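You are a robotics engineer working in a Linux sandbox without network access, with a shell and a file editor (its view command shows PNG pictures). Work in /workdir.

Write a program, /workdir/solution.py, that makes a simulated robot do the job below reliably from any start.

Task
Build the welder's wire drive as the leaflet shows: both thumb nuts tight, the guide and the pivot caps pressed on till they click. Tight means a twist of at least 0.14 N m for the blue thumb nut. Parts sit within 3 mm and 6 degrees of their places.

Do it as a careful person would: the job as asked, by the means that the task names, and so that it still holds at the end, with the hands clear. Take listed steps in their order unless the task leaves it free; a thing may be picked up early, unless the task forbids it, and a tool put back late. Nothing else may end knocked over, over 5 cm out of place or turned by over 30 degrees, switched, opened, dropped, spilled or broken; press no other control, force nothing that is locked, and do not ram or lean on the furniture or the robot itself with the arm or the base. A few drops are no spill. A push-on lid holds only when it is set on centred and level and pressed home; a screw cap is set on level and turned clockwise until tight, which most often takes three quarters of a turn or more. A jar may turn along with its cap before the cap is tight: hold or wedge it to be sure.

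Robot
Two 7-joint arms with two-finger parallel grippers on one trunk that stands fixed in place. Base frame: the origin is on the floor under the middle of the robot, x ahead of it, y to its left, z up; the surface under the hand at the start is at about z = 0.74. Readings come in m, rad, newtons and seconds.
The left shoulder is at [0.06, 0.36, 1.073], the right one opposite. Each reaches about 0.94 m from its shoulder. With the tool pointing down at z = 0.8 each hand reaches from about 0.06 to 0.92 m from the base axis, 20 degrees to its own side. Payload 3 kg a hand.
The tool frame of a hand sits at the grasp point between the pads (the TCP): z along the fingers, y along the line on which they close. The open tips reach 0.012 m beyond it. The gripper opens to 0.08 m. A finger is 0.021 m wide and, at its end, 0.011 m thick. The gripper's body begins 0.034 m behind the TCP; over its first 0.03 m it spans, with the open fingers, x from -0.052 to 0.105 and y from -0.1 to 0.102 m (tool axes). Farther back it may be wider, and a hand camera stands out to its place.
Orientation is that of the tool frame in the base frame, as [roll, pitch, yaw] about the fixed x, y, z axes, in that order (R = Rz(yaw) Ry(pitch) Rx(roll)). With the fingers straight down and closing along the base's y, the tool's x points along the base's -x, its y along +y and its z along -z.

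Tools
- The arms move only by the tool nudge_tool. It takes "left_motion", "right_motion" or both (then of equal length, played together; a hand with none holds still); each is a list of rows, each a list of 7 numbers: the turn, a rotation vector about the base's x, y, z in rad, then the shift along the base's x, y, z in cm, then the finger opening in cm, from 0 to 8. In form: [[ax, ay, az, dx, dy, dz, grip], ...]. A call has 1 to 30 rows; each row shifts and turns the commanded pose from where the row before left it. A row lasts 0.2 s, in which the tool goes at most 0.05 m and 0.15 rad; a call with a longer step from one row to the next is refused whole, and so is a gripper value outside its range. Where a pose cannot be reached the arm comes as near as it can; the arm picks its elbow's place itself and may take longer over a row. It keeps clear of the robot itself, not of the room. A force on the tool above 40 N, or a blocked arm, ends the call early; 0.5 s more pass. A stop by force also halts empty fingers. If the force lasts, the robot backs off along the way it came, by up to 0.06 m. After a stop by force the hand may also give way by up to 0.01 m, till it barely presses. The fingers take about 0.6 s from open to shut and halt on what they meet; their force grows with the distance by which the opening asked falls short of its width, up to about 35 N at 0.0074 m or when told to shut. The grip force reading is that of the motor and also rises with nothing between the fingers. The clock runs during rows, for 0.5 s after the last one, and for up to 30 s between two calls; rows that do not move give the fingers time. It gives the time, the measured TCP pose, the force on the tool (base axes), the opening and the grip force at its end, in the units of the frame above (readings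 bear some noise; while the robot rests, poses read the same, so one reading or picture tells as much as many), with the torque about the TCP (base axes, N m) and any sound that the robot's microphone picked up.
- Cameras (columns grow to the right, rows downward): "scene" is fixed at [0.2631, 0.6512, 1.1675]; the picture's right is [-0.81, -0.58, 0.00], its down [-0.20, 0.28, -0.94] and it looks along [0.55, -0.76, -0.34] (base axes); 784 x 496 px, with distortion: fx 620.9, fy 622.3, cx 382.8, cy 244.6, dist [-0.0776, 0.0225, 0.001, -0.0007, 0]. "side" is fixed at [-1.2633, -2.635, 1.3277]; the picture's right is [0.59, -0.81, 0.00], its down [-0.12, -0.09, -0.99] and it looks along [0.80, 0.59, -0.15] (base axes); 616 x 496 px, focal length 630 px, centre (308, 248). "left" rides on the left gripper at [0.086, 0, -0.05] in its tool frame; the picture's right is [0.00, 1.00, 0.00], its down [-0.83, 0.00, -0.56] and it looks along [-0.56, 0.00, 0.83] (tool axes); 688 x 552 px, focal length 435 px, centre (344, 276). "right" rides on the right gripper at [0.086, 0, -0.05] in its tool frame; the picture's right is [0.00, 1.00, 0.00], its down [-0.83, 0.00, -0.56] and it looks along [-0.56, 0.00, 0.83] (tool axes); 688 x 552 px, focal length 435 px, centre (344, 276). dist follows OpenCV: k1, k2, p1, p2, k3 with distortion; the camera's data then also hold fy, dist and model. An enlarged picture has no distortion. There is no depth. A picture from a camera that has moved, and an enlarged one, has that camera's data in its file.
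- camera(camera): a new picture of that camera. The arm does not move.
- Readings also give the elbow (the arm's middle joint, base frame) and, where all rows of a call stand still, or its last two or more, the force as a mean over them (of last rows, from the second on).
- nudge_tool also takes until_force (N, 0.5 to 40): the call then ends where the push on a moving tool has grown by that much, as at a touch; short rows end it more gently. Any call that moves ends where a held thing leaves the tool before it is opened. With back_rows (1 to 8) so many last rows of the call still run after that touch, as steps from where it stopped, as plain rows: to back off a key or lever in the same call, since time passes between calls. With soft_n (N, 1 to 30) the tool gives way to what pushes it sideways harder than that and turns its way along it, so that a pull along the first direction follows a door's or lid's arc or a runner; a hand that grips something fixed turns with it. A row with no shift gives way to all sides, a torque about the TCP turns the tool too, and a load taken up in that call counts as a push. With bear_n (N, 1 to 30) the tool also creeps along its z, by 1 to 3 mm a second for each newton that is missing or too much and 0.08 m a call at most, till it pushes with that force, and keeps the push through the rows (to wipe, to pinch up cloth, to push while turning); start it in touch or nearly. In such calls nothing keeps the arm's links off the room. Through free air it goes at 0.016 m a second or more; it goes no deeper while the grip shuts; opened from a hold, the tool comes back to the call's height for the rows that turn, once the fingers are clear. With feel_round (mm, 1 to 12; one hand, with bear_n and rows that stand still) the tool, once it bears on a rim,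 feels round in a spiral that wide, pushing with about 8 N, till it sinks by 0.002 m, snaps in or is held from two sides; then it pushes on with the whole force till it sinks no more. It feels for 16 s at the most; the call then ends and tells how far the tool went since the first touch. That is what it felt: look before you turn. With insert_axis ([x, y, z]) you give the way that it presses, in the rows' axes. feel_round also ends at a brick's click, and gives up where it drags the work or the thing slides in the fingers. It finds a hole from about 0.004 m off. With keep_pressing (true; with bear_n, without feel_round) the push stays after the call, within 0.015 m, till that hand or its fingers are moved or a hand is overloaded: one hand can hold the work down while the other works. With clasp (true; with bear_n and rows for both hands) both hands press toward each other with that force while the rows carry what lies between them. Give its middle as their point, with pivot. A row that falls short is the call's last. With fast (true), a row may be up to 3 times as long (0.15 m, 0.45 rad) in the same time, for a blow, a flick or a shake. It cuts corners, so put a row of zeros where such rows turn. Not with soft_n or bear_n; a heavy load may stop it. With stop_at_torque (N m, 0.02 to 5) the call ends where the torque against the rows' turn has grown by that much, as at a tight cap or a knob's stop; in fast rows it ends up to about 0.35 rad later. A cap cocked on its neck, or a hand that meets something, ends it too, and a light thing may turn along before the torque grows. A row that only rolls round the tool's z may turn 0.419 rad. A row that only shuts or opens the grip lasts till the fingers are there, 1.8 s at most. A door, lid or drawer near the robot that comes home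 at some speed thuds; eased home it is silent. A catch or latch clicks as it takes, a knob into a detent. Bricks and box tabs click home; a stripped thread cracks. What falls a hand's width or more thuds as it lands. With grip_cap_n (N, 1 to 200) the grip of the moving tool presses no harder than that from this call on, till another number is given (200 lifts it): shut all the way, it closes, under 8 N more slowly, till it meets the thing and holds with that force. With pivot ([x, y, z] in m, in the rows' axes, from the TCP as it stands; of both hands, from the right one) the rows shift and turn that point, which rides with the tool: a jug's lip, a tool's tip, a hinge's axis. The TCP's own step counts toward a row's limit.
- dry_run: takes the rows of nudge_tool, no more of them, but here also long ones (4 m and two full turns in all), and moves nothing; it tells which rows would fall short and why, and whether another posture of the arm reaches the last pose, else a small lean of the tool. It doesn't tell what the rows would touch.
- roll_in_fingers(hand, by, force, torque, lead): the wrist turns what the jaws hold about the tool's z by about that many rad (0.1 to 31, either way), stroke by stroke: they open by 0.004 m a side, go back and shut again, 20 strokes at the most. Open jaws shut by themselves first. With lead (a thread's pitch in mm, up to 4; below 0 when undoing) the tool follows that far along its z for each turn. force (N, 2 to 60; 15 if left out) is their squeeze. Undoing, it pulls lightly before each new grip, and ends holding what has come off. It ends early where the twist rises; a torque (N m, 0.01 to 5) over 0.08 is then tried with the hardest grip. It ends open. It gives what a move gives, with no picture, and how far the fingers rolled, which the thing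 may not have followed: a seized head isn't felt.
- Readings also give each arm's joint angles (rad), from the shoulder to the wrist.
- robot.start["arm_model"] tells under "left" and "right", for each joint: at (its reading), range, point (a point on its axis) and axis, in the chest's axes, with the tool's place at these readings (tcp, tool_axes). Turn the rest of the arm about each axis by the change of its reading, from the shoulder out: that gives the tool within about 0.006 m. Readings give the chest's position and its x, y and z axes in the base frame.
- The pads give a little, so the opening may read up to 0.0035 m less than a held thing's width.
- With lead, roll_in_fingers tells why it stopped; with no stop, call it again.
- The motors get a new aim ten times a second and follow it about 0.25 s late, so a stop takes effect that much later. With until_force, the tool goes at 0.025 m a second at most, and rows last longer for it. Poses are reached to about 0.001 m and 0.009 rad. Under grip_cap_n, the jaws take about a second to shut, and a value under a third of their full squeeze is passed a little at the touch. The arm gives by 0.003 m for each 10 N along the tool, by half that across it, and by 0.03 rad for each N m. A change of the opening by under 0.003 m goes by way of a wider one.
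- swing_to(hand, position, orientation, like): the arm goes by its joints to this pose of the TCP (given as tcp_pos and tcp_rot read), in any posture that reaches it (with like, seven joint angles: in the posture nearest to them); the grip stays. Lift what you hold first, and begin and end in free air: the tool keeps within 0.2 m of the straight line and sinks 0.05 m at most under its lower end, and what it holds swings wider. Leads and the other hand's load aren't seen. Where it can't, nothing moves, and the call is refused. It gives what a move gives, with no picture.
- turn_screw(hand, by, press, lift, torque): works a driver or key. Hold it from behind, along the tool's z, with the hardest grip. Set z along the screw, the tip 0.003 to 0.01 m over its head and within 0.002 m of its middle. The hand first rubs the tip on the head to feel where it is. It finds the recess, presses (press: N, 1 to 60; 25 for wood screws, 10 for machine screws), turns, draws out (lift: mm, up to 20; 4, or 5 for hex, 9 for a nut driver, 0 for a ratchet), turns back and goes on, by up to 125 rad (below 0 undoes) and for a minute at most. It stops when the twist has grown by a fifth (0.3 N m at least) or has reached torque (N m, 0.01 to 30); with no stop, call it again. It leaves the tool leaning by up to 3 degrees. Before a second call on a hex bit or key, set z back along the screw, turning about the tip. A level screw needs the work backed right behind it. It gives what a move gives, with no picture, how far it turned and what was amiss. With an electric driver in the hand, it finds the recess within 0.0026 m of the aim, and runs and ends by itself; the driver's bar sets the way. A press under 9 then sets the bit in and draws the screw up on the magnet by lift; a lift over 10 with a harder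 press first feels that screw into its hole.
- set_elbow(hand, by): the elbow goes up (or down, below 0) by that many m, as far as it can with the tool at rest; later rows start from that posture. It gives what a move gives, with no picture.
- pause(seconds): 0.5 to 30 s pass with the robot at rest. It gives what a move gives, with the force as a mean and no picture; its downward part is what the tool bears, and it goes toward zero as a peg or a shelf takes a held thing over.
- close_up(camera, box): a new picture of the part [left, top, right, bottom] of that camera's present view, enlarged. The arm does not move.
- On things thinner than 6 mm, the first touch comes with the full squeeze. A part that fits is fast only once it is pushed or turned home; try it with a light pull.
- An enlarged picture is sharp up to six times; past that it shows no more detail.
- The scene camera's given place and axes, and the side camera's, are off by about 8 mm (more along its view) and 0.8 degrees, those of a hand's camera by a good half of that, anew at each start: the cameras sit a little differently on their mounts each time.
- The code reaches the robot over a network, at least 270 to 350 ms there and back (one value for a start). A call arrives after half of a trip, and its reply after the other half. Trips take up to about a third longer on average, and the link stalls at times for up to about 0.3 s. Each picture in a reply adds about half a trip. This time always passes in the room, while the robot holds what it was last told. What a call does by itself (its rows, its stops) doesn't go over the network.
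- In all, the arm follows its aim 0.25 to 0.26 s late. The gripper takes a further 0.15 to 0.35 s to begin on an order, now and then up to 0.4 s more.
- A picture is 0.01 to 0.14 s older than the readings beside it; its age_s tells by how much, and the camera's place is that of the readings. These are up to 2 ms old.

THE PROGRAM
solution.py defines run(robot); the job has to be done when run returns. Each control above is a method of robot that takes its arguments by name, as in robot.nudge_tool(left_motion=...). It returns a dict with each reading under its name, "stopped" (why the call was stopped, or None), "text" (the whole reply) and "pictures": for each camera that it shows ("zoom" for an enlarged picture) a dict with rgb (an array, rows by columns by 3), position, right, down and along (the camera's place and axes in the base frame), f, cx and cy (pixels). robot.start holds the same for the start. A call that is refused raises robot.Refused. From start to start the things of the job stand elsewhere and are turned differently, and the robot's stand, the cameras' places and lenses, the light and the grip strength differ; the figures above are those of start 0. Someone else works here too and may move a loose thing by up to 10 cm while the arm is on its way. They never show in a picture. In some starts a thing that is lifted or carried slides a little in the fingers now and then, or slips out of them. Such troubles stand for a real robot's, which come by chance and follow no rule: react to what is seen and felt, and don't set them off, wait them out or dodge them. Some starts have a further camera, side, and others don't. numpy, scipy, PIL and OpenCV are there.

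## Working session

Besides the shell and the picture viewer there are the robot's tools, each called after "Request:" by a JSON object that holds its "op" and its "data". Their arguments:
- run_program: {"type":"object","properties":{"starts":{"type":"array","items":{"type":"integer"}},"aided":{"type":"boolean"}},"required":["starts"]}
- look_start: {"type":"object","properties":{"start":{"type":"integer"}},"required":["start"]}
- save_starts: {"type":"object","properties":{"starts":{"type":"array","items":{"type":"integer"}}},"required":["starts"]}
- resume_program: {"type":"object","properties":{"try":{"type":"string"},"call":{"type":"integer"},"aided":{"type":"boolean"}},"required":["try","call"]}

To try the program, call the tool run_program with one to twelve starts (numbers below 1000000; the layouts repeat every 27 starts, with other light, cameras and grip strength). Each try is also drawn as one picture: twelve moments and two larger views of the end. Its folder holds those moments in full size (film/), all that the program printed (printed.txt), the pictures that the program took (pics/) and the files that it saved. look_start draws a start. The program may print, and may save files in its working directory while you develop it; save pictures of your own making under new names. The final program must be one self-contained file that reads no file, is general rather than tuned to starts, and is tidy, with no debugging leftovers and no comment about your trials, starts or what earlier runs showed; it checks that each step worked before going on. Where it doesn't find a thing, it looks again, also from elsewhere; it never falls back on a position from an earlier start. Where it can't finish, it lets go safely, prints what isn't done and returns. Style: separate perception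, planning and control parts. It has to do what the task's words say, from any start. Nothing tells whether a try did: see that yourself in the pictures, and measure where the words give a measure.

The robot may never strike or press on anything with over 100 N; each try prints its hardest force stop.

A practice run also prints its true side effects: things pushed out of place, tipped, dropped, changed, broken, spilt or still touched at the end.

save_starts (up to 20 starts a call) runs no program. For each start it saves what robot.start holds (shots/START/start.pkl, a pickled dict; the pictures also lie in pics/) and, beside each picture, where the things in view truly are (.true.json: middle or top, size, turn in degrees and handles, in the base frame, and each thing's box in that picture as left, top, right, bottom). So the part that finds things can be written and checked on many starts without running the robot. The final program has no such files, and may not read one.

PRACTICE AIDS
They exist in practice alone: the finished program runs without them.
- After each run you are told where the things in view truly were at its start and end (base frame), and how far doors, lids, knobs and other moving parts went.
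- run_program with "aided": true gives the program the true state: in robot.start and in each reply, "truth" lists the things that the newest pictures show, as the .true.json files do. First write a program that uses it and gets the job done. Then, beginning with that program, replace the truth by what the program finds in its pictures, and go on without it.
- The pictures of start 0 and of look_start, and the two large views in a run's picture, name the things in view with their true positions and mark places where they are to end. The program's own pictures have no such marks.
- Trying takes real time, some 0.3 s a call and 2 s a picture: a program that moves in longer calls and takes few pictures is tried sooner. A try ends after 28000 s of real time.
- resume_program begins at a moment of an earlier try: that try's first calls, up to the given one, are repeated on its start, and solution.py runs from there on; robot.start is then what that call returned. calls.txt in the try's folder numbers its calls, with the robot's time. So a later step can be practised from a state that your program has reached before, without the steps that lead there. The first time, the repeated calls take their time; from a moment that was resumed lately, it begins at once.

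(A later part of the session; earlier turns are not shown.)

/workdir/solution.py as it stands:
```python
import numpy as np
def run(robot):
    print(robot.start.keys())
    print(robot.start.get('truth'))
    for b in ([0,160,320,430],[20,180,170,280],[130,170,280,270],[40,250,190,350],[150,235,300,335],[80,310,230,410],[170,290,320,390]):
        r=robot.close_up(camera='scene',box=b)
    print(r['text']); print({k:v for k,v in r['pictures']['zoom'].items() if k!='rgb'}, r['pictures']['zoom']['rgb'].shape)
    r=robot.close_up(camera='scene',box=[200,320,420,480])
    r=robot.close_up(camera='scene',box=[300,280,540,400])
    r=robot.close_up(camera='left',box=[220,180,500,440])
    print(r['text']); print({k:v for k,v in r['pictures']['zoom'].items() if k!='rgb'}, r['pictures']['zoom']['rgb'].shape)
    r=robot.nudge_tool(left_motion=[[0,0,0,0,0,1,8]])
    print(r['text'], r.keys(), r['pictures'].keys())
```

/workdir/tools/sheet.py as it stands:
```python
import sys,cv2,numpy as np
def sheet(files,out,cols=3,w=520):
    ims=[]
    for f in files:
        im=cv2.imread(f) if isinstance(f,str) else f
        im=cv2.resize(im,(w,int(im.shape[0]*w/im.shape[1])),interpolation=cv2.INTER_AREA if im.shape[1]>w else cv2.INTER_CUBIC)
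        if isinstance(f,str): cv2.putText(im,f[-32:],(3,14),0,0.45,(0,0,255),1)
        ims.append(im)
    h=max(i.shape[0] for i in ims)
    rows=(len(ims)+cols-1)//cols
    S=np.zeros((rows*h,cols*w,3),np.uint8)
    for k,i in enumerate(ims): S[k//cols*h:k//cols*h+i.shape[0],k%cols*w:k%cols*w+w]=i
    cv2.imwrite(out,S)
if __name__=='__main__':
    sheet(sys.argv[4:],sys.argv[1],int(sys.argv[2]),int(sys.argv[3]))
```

Request:
{"op": "run_program", "data": {"starts": [8], "aided": true}}

```text
start 8: the program ran to its end; ended at 6 s after 11 calls; force stops 0; side effects: none; picture: runs/003_start8/film.png
truly, at the start (base frame, m): drive plate middle [0.771, 0.165, 0.787], turned -139.0 degrees; brass pinion middle [0.632, -0.127, 0.77], turned -102.0 degrees; black roll gear middle [0.656, -0.04, 0.768], turned -102.0 degrees; silver feed roll middle [0.614, -0.21, 0.766], turned -102.0 degrees; red pressure arm middle [0.739, -0.029, 0.773], turned 167.0 degrees; black roll gear middle [0.717, -0.087, 0.768], turned 105.0 degrees; silver feed roll middle [0.682, -0.225, 0.766], turned -102.0 degrees; red pressure arm middle [0.828, -0.153, 0.773], turned -90.0 degrees; blue thumb nut middle [0.691, -0.139, 0.77], turned -102.0 degrees; yellow pivot cap middle [0.751, -0.201, 0.767], turned -102.0 degrees; blue thumb nut middle [0.796, -0.237, 0.77], turned -89.0 degrees; yellow pivot cap middle [0.74, -0.248, 0.767], turned -102.0 degrees; white wire guide middle [0.841, -0.078, 0.774], turned -132.0 degrees; drive parts board middle [0.721, -0.141, 0.75], turned -102.0 degrees
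truly, at the end (base frame, m): drive plate middle [0.771, 0.165, 0.787], turned -139.0 degrees; brass pinion middle [0.632, -0.127, 0.77], turned -102.0 degrees; black roll gear middle [0.656, -0.04, 0.768], turned -102.0 degrees; silver feed roll middle [0.614, -0.21, 0.766], turned -102.0 degrees; red pressure arm middle [0.739, -0.029, 0.773], turned 167.0 degrees; black roll gear middle [0.717, -0.087, 0.768], turned 105.0 degrees; silver feed roll middle [0.682, -0.225, 0.766], turned -102.0 degrees; red pressure arm middle [0.828, -0.153, 0.773], turned -90.0 degrees; blue thumb nut middle [0.691, -0.139, 0.77], turned -102.0 degrees; yellow pivot cap middle [0.751, -0.201, 0.767], turned -102.0 degrees; blue thumb nut middle [0.796, -0.237, 0.77], turned -89.0 degrees; yellow pivot cap middle [0.74, -0.248, 0.767], turned -102.0 degrees; white wire guide middle [0.841, -0.078, 0.774], turned -132.0 degrees; drive parts board middle [0.721, -0.141, 0.75], turned -102.0 degrees
ize': [0.018, 0.018, 0.014], 'yaw': -102.0, 'tilt': 0, 'foot_top_z': [0.76, 0.774]}, {'name': 'blue thumb nut', 'centre': [0.796, -0.237, 0.77], 'size': [0.026, 0.026, 0.02], 'yaw': -89.0, 'tilt': 0, 'foot_top_z': [0.76, 0.78]}, {'name': 'yellow pivot cap', 'centre': [0.74, -0.248, 0.767], 'size': [0.018, 0.018, 0.014], 'yaw': -102.0, 'tilt': 0, 'foot_top_z': [0.76, 0.774]}, {'name': 'white wire guide', 'centre': [0.841, -0.078, 0.774], 'size': [0.021, 0.015, 0.028], 'yaw': -132.0, 'tilt': 0, 'foot_top_z': [0.76, 0.788]}, {'name': 'drive parts board', 'centre': [0.721, -0.141, 0.75], 'size': [0.25, 0.25, 0.02], 'yaw': -102.0, 'tilt': 0, 'foot_top_z': [0.74, 0.76]}]
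4.94 times; it has an f, cx and cy of its own
{'position': array([0.4486, 0.7183, 1.0454]), 'right': array([-0.9345, -0.3559,  0.    ]), 'down': array([-0.0526,  0.138 , -0.989 ]), 'along': array([ 0.352 , -0.9243, -0.1477]), 'f': 3017.8, 'cx': 1079.4, 'cy': -224.3, 'age_s': 0.043} (501, 784, 3)
2.12 times; it has an f, cx and cy of its own
{'position': array([0.4512, 0.1742, 1.0974]), 'right': array([ 4.0e-04,  1.0e+00, -1.1e-03]), 'down': array([8.267e-01, 3.000e-04, 5.628e-01]), 'along': array([ 0.5628, -0.0011, -0.8267]), 'f': 922.6, 'cx': 310.0, 'cy': 203.8, 'age_s': 0.046} (552, 688, 3)
time_s: 6.1
left_tcp_pos: [0.5389, 0.1735, 1.0571]
left_tcp_rot: [-3.141, 0.0, -3.141]
left_contact_force: [0.6, -0.1, 0.5]
left_moment: [-0.01, 0.02, -0.03]
left_opening: 0.0802
left_grasp_force: 0.0
left_joint angles: [0.257, -0.086, 0.113, 2.206, 0.01, 1.019, 0.363]
left_elbow: [0.1124, 0.3374, 1.3967]
right_tcp_pos: [0.6307, -0.2996, 1.0794]
right_tcp_rot: [-3.142, 0.0, -3.141]
right_contact_force: [0.0, -0.2, -1.9]
right_moment: [0.04, -0.04, -0.02]
right_opening: 0.0801
right_grasp_force: 0.2
right_joint angles: [0.101, 0.072, 0.003, 1.958, 0.0, 1.112, 0.105]
right_elbow: [0.1636, -0.3482, 1.3803]
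left joints allow a turn about the tool's z of: [4.014, -1.745]
chest position: [0.0001, 0.0001, 1.0728]
chest axes: [[1.0, 0.0, 0.0], [0.0, 1.0, 0.0], [0.0, 0.0, 1.0]] dict_keys(['stopped', 'text', 'time_s', 'left_tcp_pos', 'left_tcp_rot', 'left_contact_force', 'left_moment', 'left_opening', 'left_grasp_force', 'left_joint angles', 'left_elbow', 'right_tcp_pos', 'right_tcp_rot', 'right_contact_force', 'right_moment', 'right_opening', 'right_grasp_force', 'right_joint angles', 'right_elbow', "left joints allow a turn about the tool's z of", 'chest position', 'chest axes', 'truth', 'pictures']) dict_keys([])
```

```bash
cd /workdir; ls -R runs | head -60; cat runs/003_start8/calls.txt
```

```text
runs:
003_start8

runs/003_start8:
calls.txt
film
film.png
pics
printed.txt
solution.py

runs/003_start8/film:
00_0s.png
01_0s.png
02_0s.png
03_6s.png
04_6s.png
05_6s.png
06_6s.png
07_6s.png
08_6s.png
09_6s.png
10_6s.png
11_6s.png

runs/003_start8/pics:
000_left.json
000_left.png
000_right.json
000_right.png
000_scene.json
000_scene.png
000_side.json
000_side.png
001_zoom.json
001_zoom.png
002_zoom.json
002_zoom.png
003_zoom.json
003_zoom.png
004_zoom.json
004_zoom.png
005_zoom.json
005_zoom.png
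006_zoom.json
006_zoom.png
007_zoom.json
007_zoom.png
008_zoom.json
008_zoom.png
009_zoom.json
009_zoom.png
010_zoom.json
010_zoom.png
1 0.3 s close_up
2 0.8 s close_up
3 1.3 s close_up
4 1.8 s close_up
5 2.3 s close_up
6 2.9 s close_up
7 3.4 s close_up
8 3.9 s close_up
9 4.4 s close_up
10 4.9 s close_up
11 6.1 s nudge_tool
```

```bash
cd /workdir; python3 tools/sheet.py v/a.png 2 900 runs/003_start8/pics/00[2-7]_zoom.png;  python3 tools/sheet.py v/b.png 2 900 runs/003_start8/pics/00[189]_zoom.png runs/003_start8/pics/010_zoom.png
```

```text
(no output)
```

View /workdir/v/a.png

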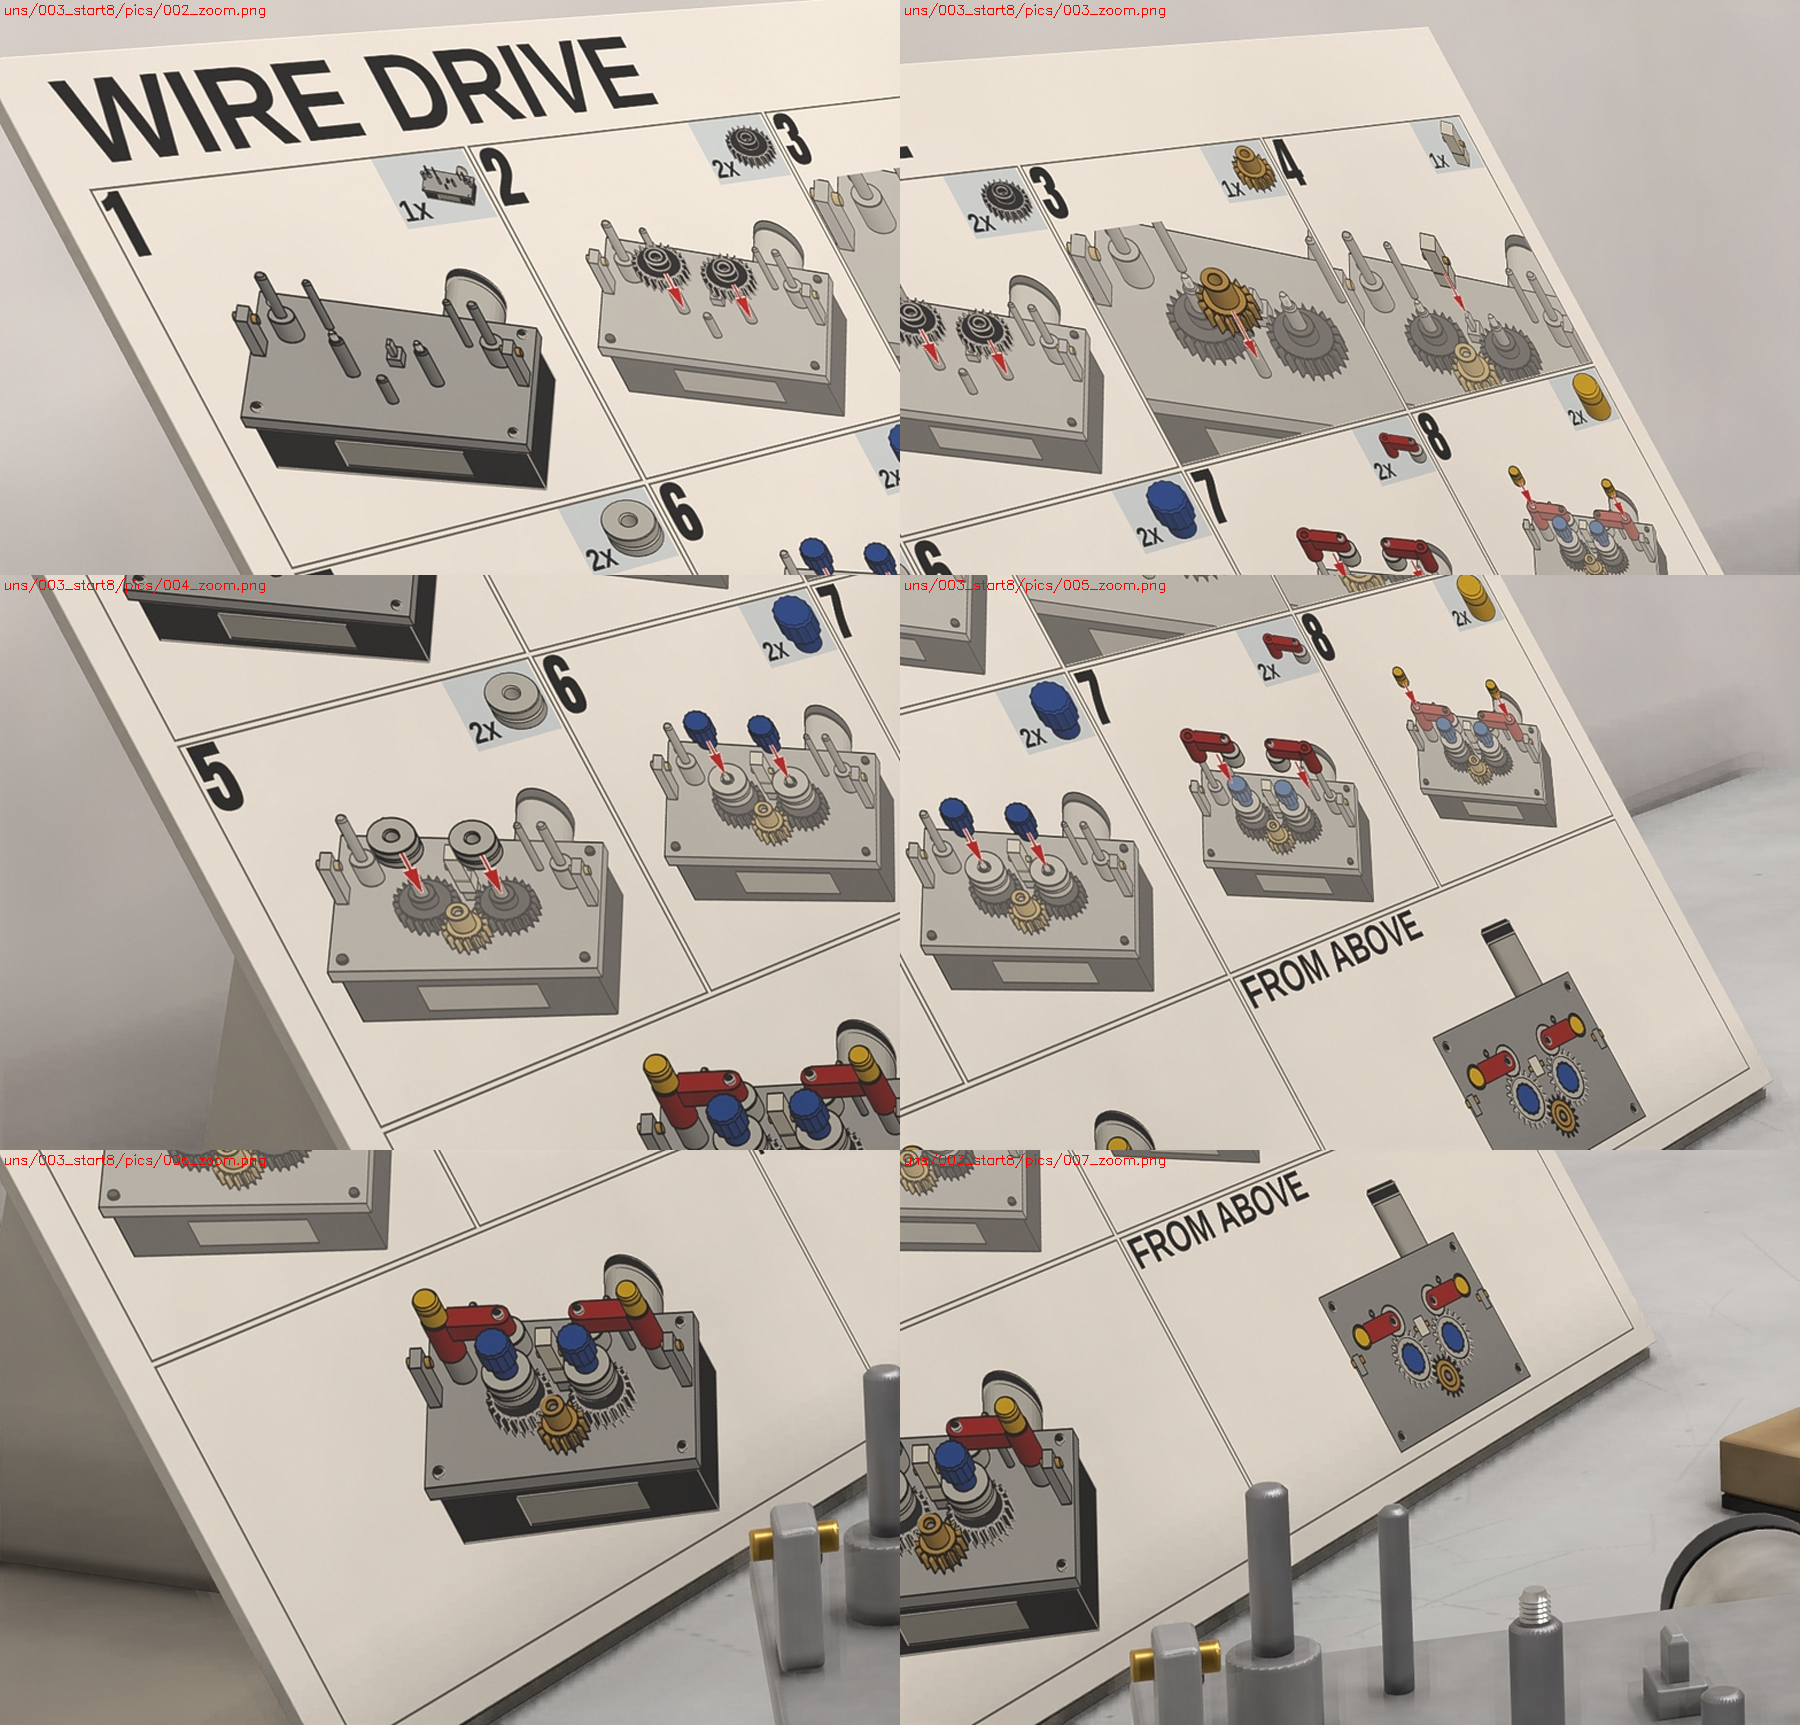

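View /workdir/v/b.png

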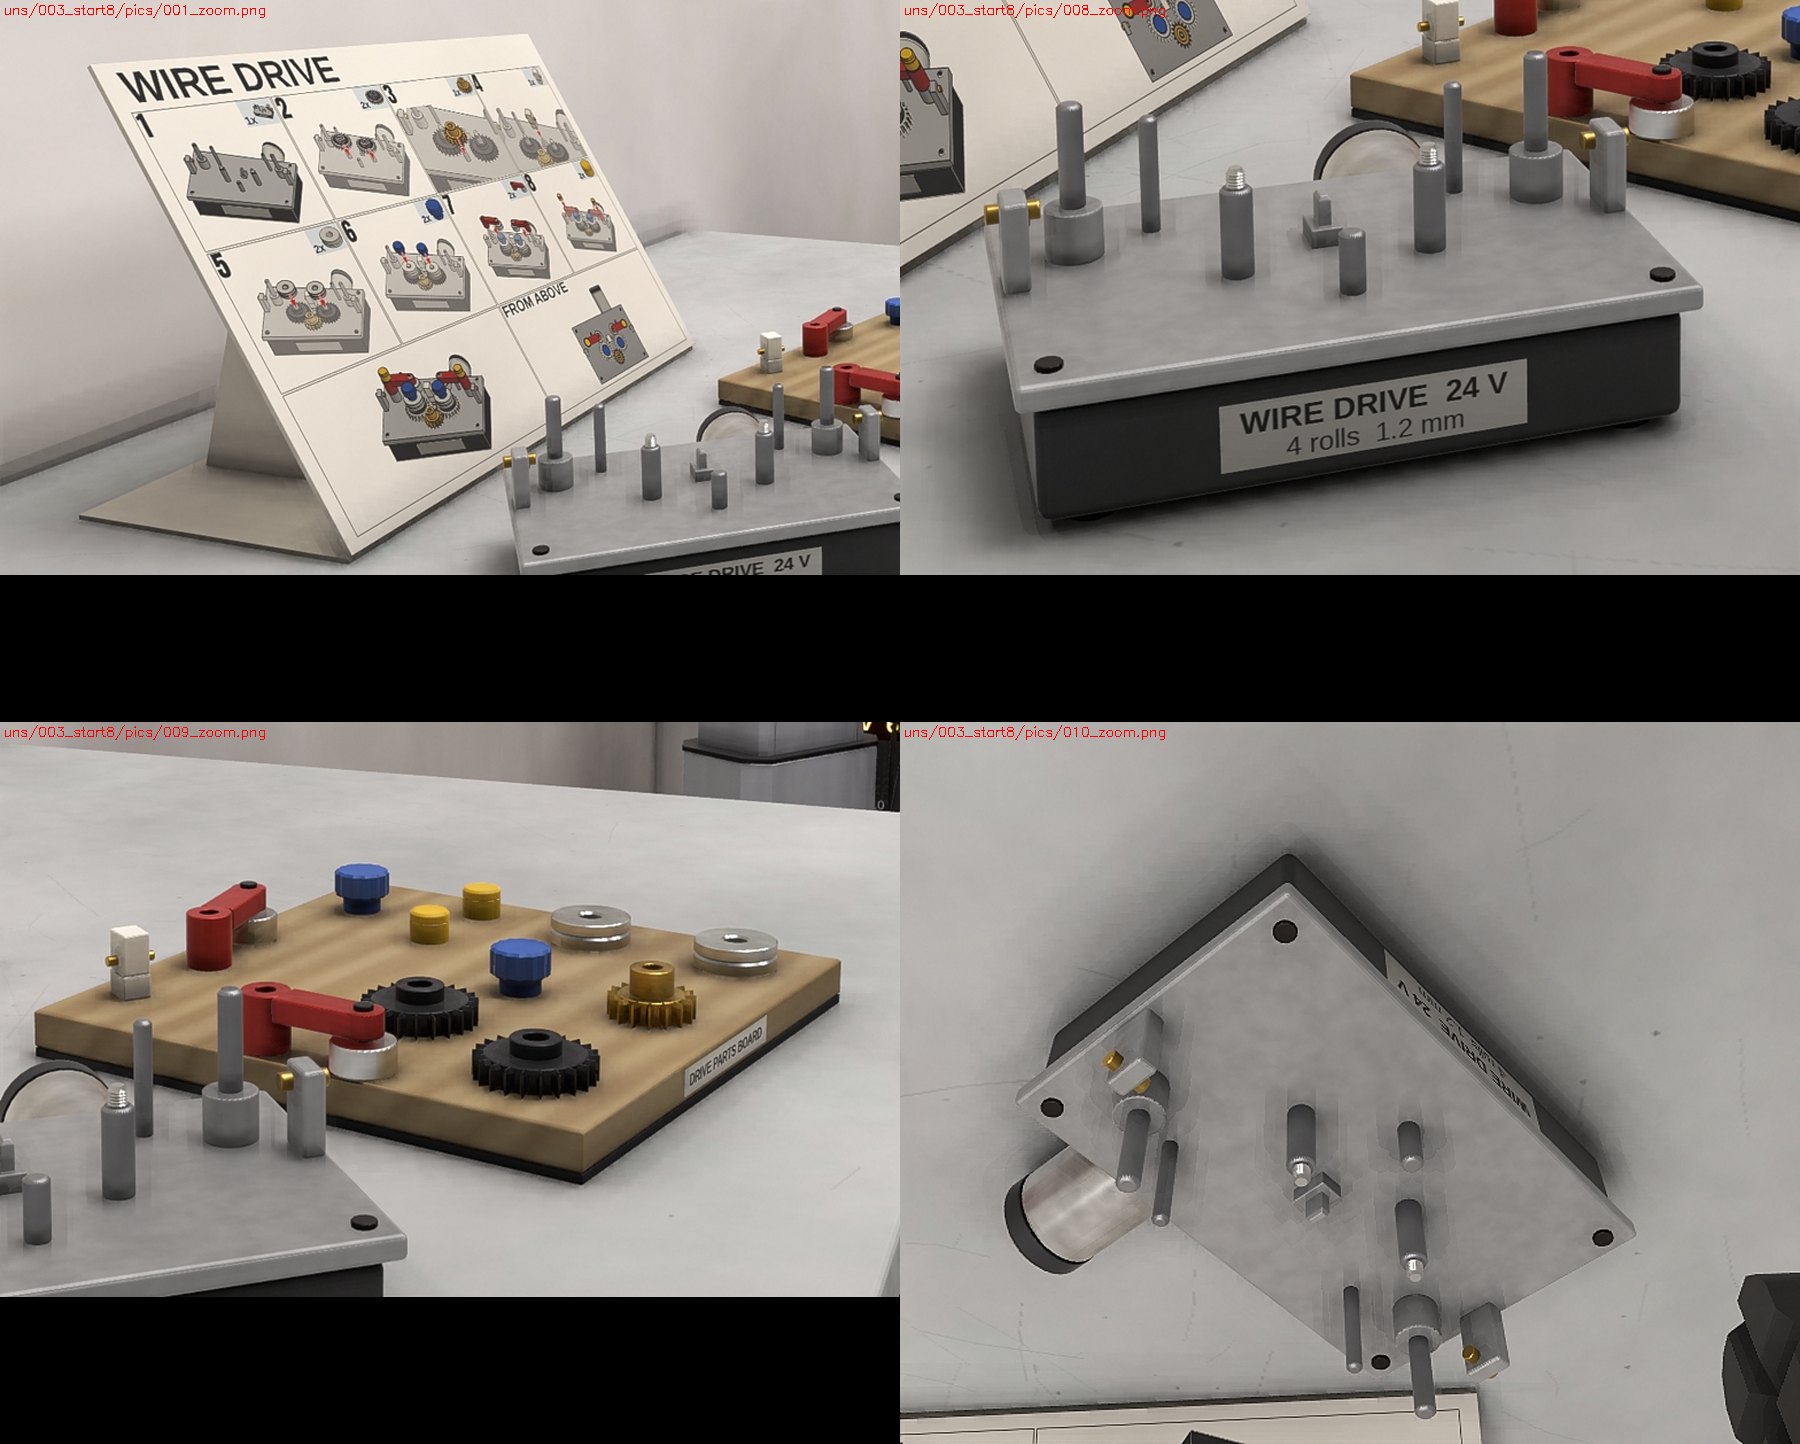

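```bash
cd /workdir; cat > tools/xlib.py <<'E'
import numpy as np, pickle
from scipy.spatial.transform import Rotation as Rot
R0=np.diag([-1.,1,-1])
CAMP=np.array([0.086,0,-0.05]); CAMA=np.array([-0.5623,0,0.827])
def ori(psi,th=0): return Rot.from_euler('z',psi,degrees=True).as_matrix()@Rot.from_euler('y',-th,degrees=True).as_matrix()@R0
class X:
    def __init__(s,robot):
        s.r=robot; s.last=robot.start; s.grip={h:8 if robot.start[h+'_opening']>0.075 else 0 for h in('left','right')}; s.log=[]
    def pose(s,h):
        return np.array(s.last[h+'_tcp_pos']),Rot.from_euler('xyz',s.last[h+'_tcp_rot']).as_matrix()
    def call(s,name,**k):
        r=getattr(s.r,name)(**k)
        if 'left_tcp_pos' in r: s.last=r
        return r
    def rows(s,h,rows,**k):
        return s.call('nudge_tool',**{h+'_motion':[list(map(float,r)) for r in rows]},**k)
    def move(s,h,p,R=None,grip=None,step=0.04,rstep=0.13,**k):
        p0,Rc=s.pose(h)
        if grip is not None: s.grip[h]=grip
        rv=Rot.from_matrix(R@Rc.T).as_rotvec() if R is not None else np.zeros(3)
        d=np.array(p)-p0
        n=int(max(1,np.ceil(np.linalg.norm(d)/step),np.ceil(np.linalg.norm(rv)/rstep)))
        rows=[[*(rv/n),*(d/n*100),s.grip[h]]]*n
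        for i in range(0,n,30): r=s.rows(h,rows[i:i+30],**k)
        return r
    def look_pose(s,c,dist,psi,th):
        R=ori(psi,th); return np.array(c)-R@(CAMP+CAMA*dist),R
    def zoom(s,h,c,half,tag=''):
        p,R=s.pose(h); q=R.T@(np.array(c)-p)-CAMP
        z=q@CAMA; u=344+434.6*q[1]/z; v=276+434.6*(q@np.array([-0.827,0,-0.5623]))/z
        hw=max(434.6*half/z,46); 
        b=[int(max(0,u-hw*1.246)),int(max(0,v-hw)),int(min(688,u+hw*1.246)),int(min(552,v+hw))]
        r=s.r.close_up(camera=h,box=b); pic=r['pictures']['zoom']
        s.log.append(dict(tag=tag,hand=h,p=p,R=R,pic=pic,c=c,truth=r.get('truth')))
        return pic
    def shot(s,h,tag=''):
        p,R=s.pose(h); r=s.r.camera(camera=h); s.log.append(dict(tag=tag,hand=h,p=p,R=R,pic=r['pictures'][h])); return r['pictures'][h]
    def save(s,name='log.pkl'): pickle.dump(s.log,open(name,'wb'))
    def say(s,h,r,tag=''):
        t=r['text'].split('\n'); keep=[l for l in t if not l.startswith(('left_','right_','chest','time_s','left joints','right joints'))]
        print(tag,'t',r.get('time_s'),'p',r.get(h+'_tcp_pos'),'rot',r.get(h+'_tcp_rot'),'F',r.get(h+'_contact_force'),'M',r.get(h+'_moment'),'o',r.get(h+'_opening'),'g',r.get(h+'_grasp_force'),'|',r['stopped'],keep)
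E
cat > /tmp/e.py <<'E'
def run(robot):
    x=X(robot)
    T=robot.start['truth']
    c=np.array([0.674,0.218,0.79])
    for psi,th,d in [(0,0,0.25),(0,-30,0.25),(70,0,0.22),(0,10,0.22),(-70,0,0.22),(-130,-10,0.22),(-190,-34,0.24),(-190,0,0.22),(-100,-34,0.24)]:
        p,R=x.look_pose(c,d,psi,th)
        r=x.move('left',p,R); x.say('left',r,(psi,th)); print('   err',np.round(x.pose('left')[0]-p,4), np.round(Rot.from_matrix(x.pose('left')[1]@R.T).as_rotvec(),4))
        x.shot('left','plate')
        if (psi,th) in[(0,10),(-190,-34),(-70,0)]:
            for dy in (-0.065,0,0.065): x.zoom('left',c+[-0.005,dy,0.015],0.04,'pz')
    print(robot.dry_run(left_motion=[[0,0,0,50,0,0,8]]))
    x.move('left',[0.5,0.35,1.05],ori(0))
    c=np.array([0.718,-0.061,0.77])
    for psi,th,d in [(20,0,0.28),(100,0,0.28),(200,-34,0.3)]:
        p,R=x.look_pose(c,d,psi,th)
        r=x.move('right',p,R); x.say('right',r,(psi,th))
        x.shot('right','board')
        if psi!=100:
          seen=set()
          for t in T:
            if 'plate' in t['name'] or 'board' in t['name'] or t['name'] in seen: continue
            seen.add(t['name'])
            x.zoom('right',t['centre'],0.03,t['name'])
    x.save()
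E
cat tools/xlib.py /tmp/e.py > solution.py
```

```text
(no output)
```

Request:
{"op": "run_program", "data": {"starts": [1], "aided": true}}

```text
start 1: the program ran to its end; ended at 53 s after 49 calls; force stops 0; side effects: none; picture: runs/004_start1/film.png
truly, at the start (base frame, m): drive plate middle [0.646, 0.218, 0.787], turned 90.0 degrees; brass pinion middle [0.628, -0.066, 0.77], turned -90.0 degrees; black roll gear middle [0.619, 0.033, 0.768], turned 163.0 degrees; silver feed roll middle [0.628, -0.151, 0.766], turned -90.0 degrees; red pressure arm middle [0.809, 0.015, 0.773], turned -90.0 degrees; black roll gear middle [0.712, 0.024, 0.768], turned -90.0 degrees; silver feed roll middle [0.698, -0.151, 0.766], turned -90.0 degrees; red pressure arm middle [0.81, -0.095, 0.773], turned -90.0 degrees; blue thumb nut middle [0.702, -0.033, 0.77], turned 115.0 degrees; yellow pivot cap middle [0.673, -0.097, 0.767], turned -15.0 degrees; blue thumb nut middle [0.761, -0.16, 0.77], turned -118.0 degrees; yellow pivot cap middle [0.752, -0.117, 0.767], turned 38.0 degrees; white wire guide middle [0.617, -0.021, 0.774], turned -78.0 degrees; drive parts board middle [0.718, -0.061, 0.75], turned -90.0 degrees
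truly, at the end (base frame, m): drive plate middle [0.646, 0.218, 0.787], turned 90.0 degrees; brass pinion middle [0.628, -0.066, 0.77], turned -90.0 degrees; black roll gear middle [0.619, 0.033, 0.768], turned 163.0 degrees; silver feed roll middle [0.628, -0.151, 0.766], turned -90.0 degrees; red pressure arm middle [0.809, 0.015, 0.773], turned -90.0 degrees; black roll gear middle [0.712, 0.024, 0.768], turned -90.0 degrees; silver feed roll middle [0.698, -0.151, 0.766], turned -90.0 degrees; red pressure arm middle [0.81, -0.095, 0.773], turned -90.0 degrees; blue thumb nut middle [0.702, -0.033, 0.77], turned 115.0 degrees; yellow pivot cap middle [0.673, -0.097, 0.767], turned -15.0 degrees; blue thumb nut middle [0.761, -0.16, 0.77], turned -118.0 degrees; yellow pivot cap middle [0.752, -0.117, 0.767], turned 38.0 degrees; white wire guide middle [0.617, -0.021, 0.774], turned -78.0 degrees; drive parts board middle [0.718, -0.061, 0.75], turned -90.0 degrees; drive leaflet middle [1.049, 0.117, 0.873], turned -81.0 degrees
0.74, 0.835]}, {'name': 'brass pinion', 'centre': [0.628, -0.066, 0.77], 'size': [0.036, 0.036, 0.021], 'yaw': -90.0, 'tilt': 0, 'foot_top_z': [0.76, 0.781]}, {'name': 'black roll gear', 'centre': [0.619, 0.033, 0.768], 'size': [0.048, 0.047, 0.016], 'yaw': 163.0, 'tilt': 0, 'foot_top_z': [0.76, 0.776]}, {'name': 'silver feed roll', 'centre': [0.628, -0.151, 0.766], 'size': [0.036, 0.036, 0.012], 'yaw': -90.0, 'tilt': 0, 'foot_top_z': [0.76, 0.772]}, {'name': 'red pressure arm', 'centre': [0.809, 0.015, 0.773], 'size': [0.068, 0.026, 0.026], 'yaw': -90.0, 'tilt': 0, 'foot_top_z': [0.76, 0.786]}, {'name': 'black roll gear', 'centre': [0.712, 0.024, 0.768], 'size': [0.048, 0.047, 0.016], 'yaw': -90.0, 'tilt': 0, 'foot_top_z': [0.76, 0.776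]}, {'name': 'silver feed roll', 'centre': [0.698, -0.151, 0.766], 'size': [0.036, 0.036, 0.012], 'yaw': -90.0, 'tilt': 0, 'foot_top_z': [0.76, 0.772]}, {'name': 'red pressure arm', 'centre': [0.81, -0.095, 0.773], 'size': [0.068, 0.026, 0.026], 'yaw': -90.0, 'tilt': 0, 'foot_top_z': [0.76, 0.786]}, {'name': 'blue thumb nut', 'centre': [0.702, -0.033, 0.77], 'size': [0.026, 0.026, 0.02], 'yaw': 115.0, 'tilt': 0, 'foot_top_z': [0.76, 0.78]}, {'name': 'yellow pivot cap', 'centre': [0.673, -0.097, 0.767], 'size': [0.018, 0.018, 0.014], 'yaw': -15.0, 'tilt': 0, 'foot_top_z': [0.76, 0.774]}, {'name': 'blue thumb nut', 'centre': [0.761, -0.16, 0.77], 'size': [0.026, 0.026, 0.02], 'yaw': -118.0, 'tilt': 0, 'foot_top_z': [0.76, 0.78]}, {'name': 'yellow pivot cap', 'centre': [0.752, -0.117, 0.767], 'size': [0.018, 0.018, 0.014], 'yaw': 38.0, 'tilt': 0, 'foot_top_z': [0.76, 0.774]}, {'name': 'white wire guide', 'centre': [0.617, -0.021, 0.774], 'size': [0.021, 0.015, 0.028], 'yaw': -78.0, 'tilt': 0, 'foot_top_z': [0.76, 0.788]}, {'name': 'drive parts board', 'centre': [0.718, -0.061, 0.75], 'size': [0.25, 0.25, 0.02], 'yaw': -90.0, 'tilt': 0, 'foot_top_z': [0.74, 0.76]}, {'name': 'drive leaflet', 'centre': [1.049, 0.117, 0.873], 'size': [0.42, 0.193, 0.265], 'yaw': -81.0, 'tilt': 0, 'foot_top_z': [0.74, 1.005]}], 'pictures': {}}
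(20, 0) t 37.2 p [0.6533, -0.0863, 0.9532] rot [-3.138, -0.002, -2.793] F [-0.2, 0.2, 0.4] M [-0.02, -0.02, 0.01] o 0.0797 g 0.0 | None []
(100, 0) t 44.2 p [0.7285, -0.1303, 0.9499] rot [3.135, 0.0, -1.391] F [0.6, 0.3, 0.5] M [-0.03, -0.02, 0.0] o 0.0797 g 0.0 | None []
(200, -34) t 48.4 p [0.6768, -0.0761, 0.9806] rot [-3.14, -0.595, 0.351] F [0.3, -0.4, 0.1] M [0.03, -0.01, -0.01] o 0.0797 g 0.1 | None []
```

```bash
cd /workdir; ls runs runs/*_start1; cat runs/*_start1/printed.txt
```

```text
runs:
003_start8
004_start1

runs/004_start1:
calls.txt
film
film.png
log.pkl
pics
printed.txt
solution.py
(0, 0) t 1.4 p [0.6169, 0.2166, 0.9451] rot [3.142, -0.002, 3.14] F [0.4, -1.1, 0.1] M [0.01, 0.0, -0.01] o 0.08 g 0.1 | None []
   err [-0.0025 -0.0014 -0.0016] [-0.0004  0.002  -0.0016]
(0, -30) t 3.7 p [0.7044, 0.2183, 0.9563] rot [-3.14, -0.519, -3.138] F [-0.1, 0.0, 1.2] M [0.05, -0.04, -0.04] o 0.08 g 0.1 | None []
   err [-0.0007  0.0003  0.0033] [-0.0014 -0.0046  0.0044]
(70, 0) t 7.2 p [0.6648, 0.1848, 0.9218] rot [3.141, -0.004, -1.918] F [0.5, 0.0, 0.2] M [0.02, -0.02, 0.01] o 0.08 g 0.0 | None []
   err [ 0.0037  0.0022 -0.0001] [-0.0036  0.0019  0.0019]
(0, 10) t 10.6 p [0.6125, 0.2172, 0.9137] rot [3.138, 0.177, 3.136] F [1.1, -0.2, -0.1] M [0.01, 0.01, -0.04] o 0.08 g 0.2 | None []
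   err [-0.0015 -0.0008  0.0003] [ 0.0035 -0.0025 -0.005 ]
(-70, 0) t 15.4 p [0.6609, 0.2526, 0.9204] rot [-3.138, 0.002, 1.918] F [0.1, 0.3, 1.2] M [0.0, 0.03, 0.0] o 0.08 g 0.0 | None []
   err [-0.0002 -0.0008 -0.0015] [-0.0031  0.0027 -0.0019]
(-130, -10) t 20.0 p [0.6841, 0.2299, 0.9261] rot [3.14, -0.178, 0.875] F [-0.4, 1.5, -1.6] M [0.01, 0.01, 0.01] o 0.08 g 0.1 | None []
   err [ 0.001   0.001  -0.0004] [ 0.0017 -0.0034  0.0021]
(-190, -34) t 23.1 p [0.633, 0.2251, 0.9416] rot [3.138, -0.593, -0.173] F [0.6, 0.2, 0.5] M [-0.01, 0.02, 0.03] o 0.08 g 0.1 | None []
   err [ 0.0008 -0.0003  0.0011] [-0.0029  0.0009 -0.0005]
(-190, 0) t 27.1 p [0.7102, 0.2119, 0.9224] rot [3.14, 0.002, -0.178] F [-0.4, 0.5, 0.6] M [0.0, -0.01, 0.03] o 0.08 g 0.2 | None []
   err [-0.0009  0.0004  0.0005] [-0.0012  0.0022 -0.0035]
(-100, -34) t 31.0 p [0.666, 0.1757, 0.9397] rot [3.137, -0.594, 1.41] F [0.6, 1.0, 0.5] M [-0.01, 0.0, -0.04] o 0.08 g 0.1 | None []
   err [-0.0006 -0.0005 -0.0008] [-0.0001 -0.0039  0.0112]
{'stopped': None, 'text': 'left hand would fall short: row 1 (row 1: the arm is stretched; short by 0.34 m and 0.0 rad; no clear posture reaches the last pose from here)', 'left hand would fall short': 'row 1 (row 1: the arm is stretched; short by 0.34 m and 0.0 rad; no clear posture reaches the last pose from here)', 'truth': [{'name': 'drive plate', 'centre': [0.646, 0.218, 0.787], 'size': [0.204, 0.186, 0.095], 'yaw': 90.0, 'tilt': 0, 'foot_top_z': [0.74, 0.835]}, {'name': 'brass pinion', 'centre': [0.628, -0.066, 0.77], 'size': [0.036, 0.036, 0.021], 'yaw': -90.0, 'tilt': 0, 'foot_top_z': [0.76, 0.781]}, {'name': 'black roll gear', 'centre': [0.619, 0.033, 0.768], 'size': [0.048, 0.047, 0.016], 'yaw': 163.0, 'tilt': 0, 'foot_top_z': [0.76, 0.776]}, {'name': 'silver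 feed roll', 'centre': [0.628, -0.151, 0.766], 'size': [0.036, 0.036, 0.012], 'yaw': -90.0, 'tilt': 0, 'foot_top_z': [0.76, 0.772]}, {'name': 'red pressure arm', 'centre': [0.809, 0.015, 0.773], 'size': [0.068, 0.026, 0.026], 'yaw': -90.0, 'tilt': 0, 'foot_top_z': [0.76, 0.786]}, {'name': 'black roll gear', 'centre': [0.712, 0.024, 0.768], 'size': [0.048, 0.047, 0.016], 'yaw': -90.0, 'tilt': 0, 'foot_top_z': [0.76, 0.776]}, {'name': 'silver feed roll', 'centre': [0.698, -0.151, 0.766], 'size': [0.036, 0.036, 0.012], 'yaw': -90.0, 'tilt': 0, 'foot_top_z': [0.76, 0.772]}, {'name': 'red pressure arm', 'centre': [0.81, -0.095, 0.773], 'size': [0.068, 0.026, 0.026], 'yaw': -90.0, 'tilt': 0, 'foot_top_z': [0.76, 0.786]}, {'name': 'blue thumb nut', 'centre': [0.702, -0.033, 0.77], 'size': [0.026, 0.026, 0.02], 'yaw': 115.0, 'tilt': 0, 'foot_top_z': [0.76, 0.78]}, {'name': 'yellow pivot cap', 'centre': [0.673, -0.097, 0.767], 'size': [0.018, 0.018, 0.014], 'yaw': -15.0, 'tilt': 0, 'foot_top_z': [0.76, 0.774]}, {'name': 'blue thumb nut', 'centre': [0.761, -0.16, 0.77], 'size': [0.026, 0.026, 0.02], 'yaw': -118.0, 'tilt': 0, 'foot_top_z': [0.76, 0.78]}, {'name': 'yellow pivot cap', 'centre': [0.752, -0.117, 0.767], 'size': [0.018, 0.018, 0.014], 'yaw': 38.0, 'tilt': 0, 'foot_top_z': [0.76, 0.774]}, {'name': 'white wire guide', 'centre': [0.617, -0.021, 0.774], 'size': [0.021, 0.015, 0.028], 'yaw': -78.0, 'tilt': 0, 'foot_top_z': [0.76, 0.788]}, {'name': 'drive parts board', 'centre': [0.718, -0.061, 0.75], 'size': [0.25, 0.25, 0.02], 'yaw': -90.0, 'tilt': 0, 'foot_top_z': [0.74, 0.76]}, {'name': 'drive leaflet', 'centre': [1.049, 0.117, 0.873], 'size': [0.42, 0.193, 0.265], 'yaw': -81.0, 'tilt': 0, 'foot_top_z': [0.74, 1.005]}], 'pictures': {}}
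(20, 0) t 37.2 p [0.6533, -0.0863, 0.9532] rot [-3.138, -0.002, -2.793] F [-0.2, 0.2, 0.4] M [-0.02, -0.02, 0.01] o 0.0797 g 0.0 | None []
(100, 0) t 44.2 p [0.7285, -0.1303, 0.9499] rot [3.135, 0.0, -1.391] F [0.6, 0.3, 0.5] M [-0.03, -0.02, 0.0] o 0.0797 g 0.0 | None []
(200, -34) t 48.4 p [0.6768, -0.0761, 0.9806] rot [-3.14, -0.595, 0.351] F [0.3, -0.4, 0.1] M [0.03, -0.01, -0.01] o 0.0797 g 0.1 | None []
```

```bash
cd /workdir; cat > tools/show.py <<'E'
import sys,pickle,cv2,numpy as np
sys.path.insert(0,'tools'); from sheet import sheet
L=pickle.load(open(sys.argv[1],'rb'))
if len(sys.argv)==2:
    print([(i,l['tag']) for i,l in enumerate(L)]); sys.exit()
idx=eval(sys.argv[4]); ims=[]
for i in idx:
    im=np.ascontiguousarray(L[i]['pic']['rgb'][:,:,::-1]); cv2.putText(im,f"{i} {L[i]['tag']}",(3,18),0,0.6,(0,0,255),1); ims.append(im)
sheet(ims,'v/a.png',int(sys.argv[2]),int(sys.argv[3]))
E
python3 tools/show.py runs/004_start1/log.pkl; python3 tools/show.py runs/004_start1/log.pkl 3 640 "[4,5,6,8,9,10,13,14,15]"
```

```text
[(0, 'plate'), (1, 'plate'), (2, 'plate'), (3, 'plate'), (4, 'pz'), (5, 'pz'), (6, 'pz'), (7, 'plate'), (8, 'pz'), (9, 'pz'), (10, 'pz'), (11, 'plate'), (12, 'plate'), (13, 'pz'), (14, 'pz'), (15, 'pz'), (16, 'plate'), (17, 'plate'), (18, 'board'), (19, 'brass pinion'), (20, 'black roll gear'), (21, 'silver feed roll'), (22, 'red pressure arm'), (23, 'blue thumb nut'), (24, 'yellow pivot cap'), (25, 'white wire guide'), (26, 'board'), (27, 'board'), (28, 'brass pinion'), (29, 'black roll gear'), (30, 'silver feed roll'), (31, 'red pressure arm'), (32, 'blue thumb nut'), (33, 'yellow pivot cap'), (34, 'white wire guide')]
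```

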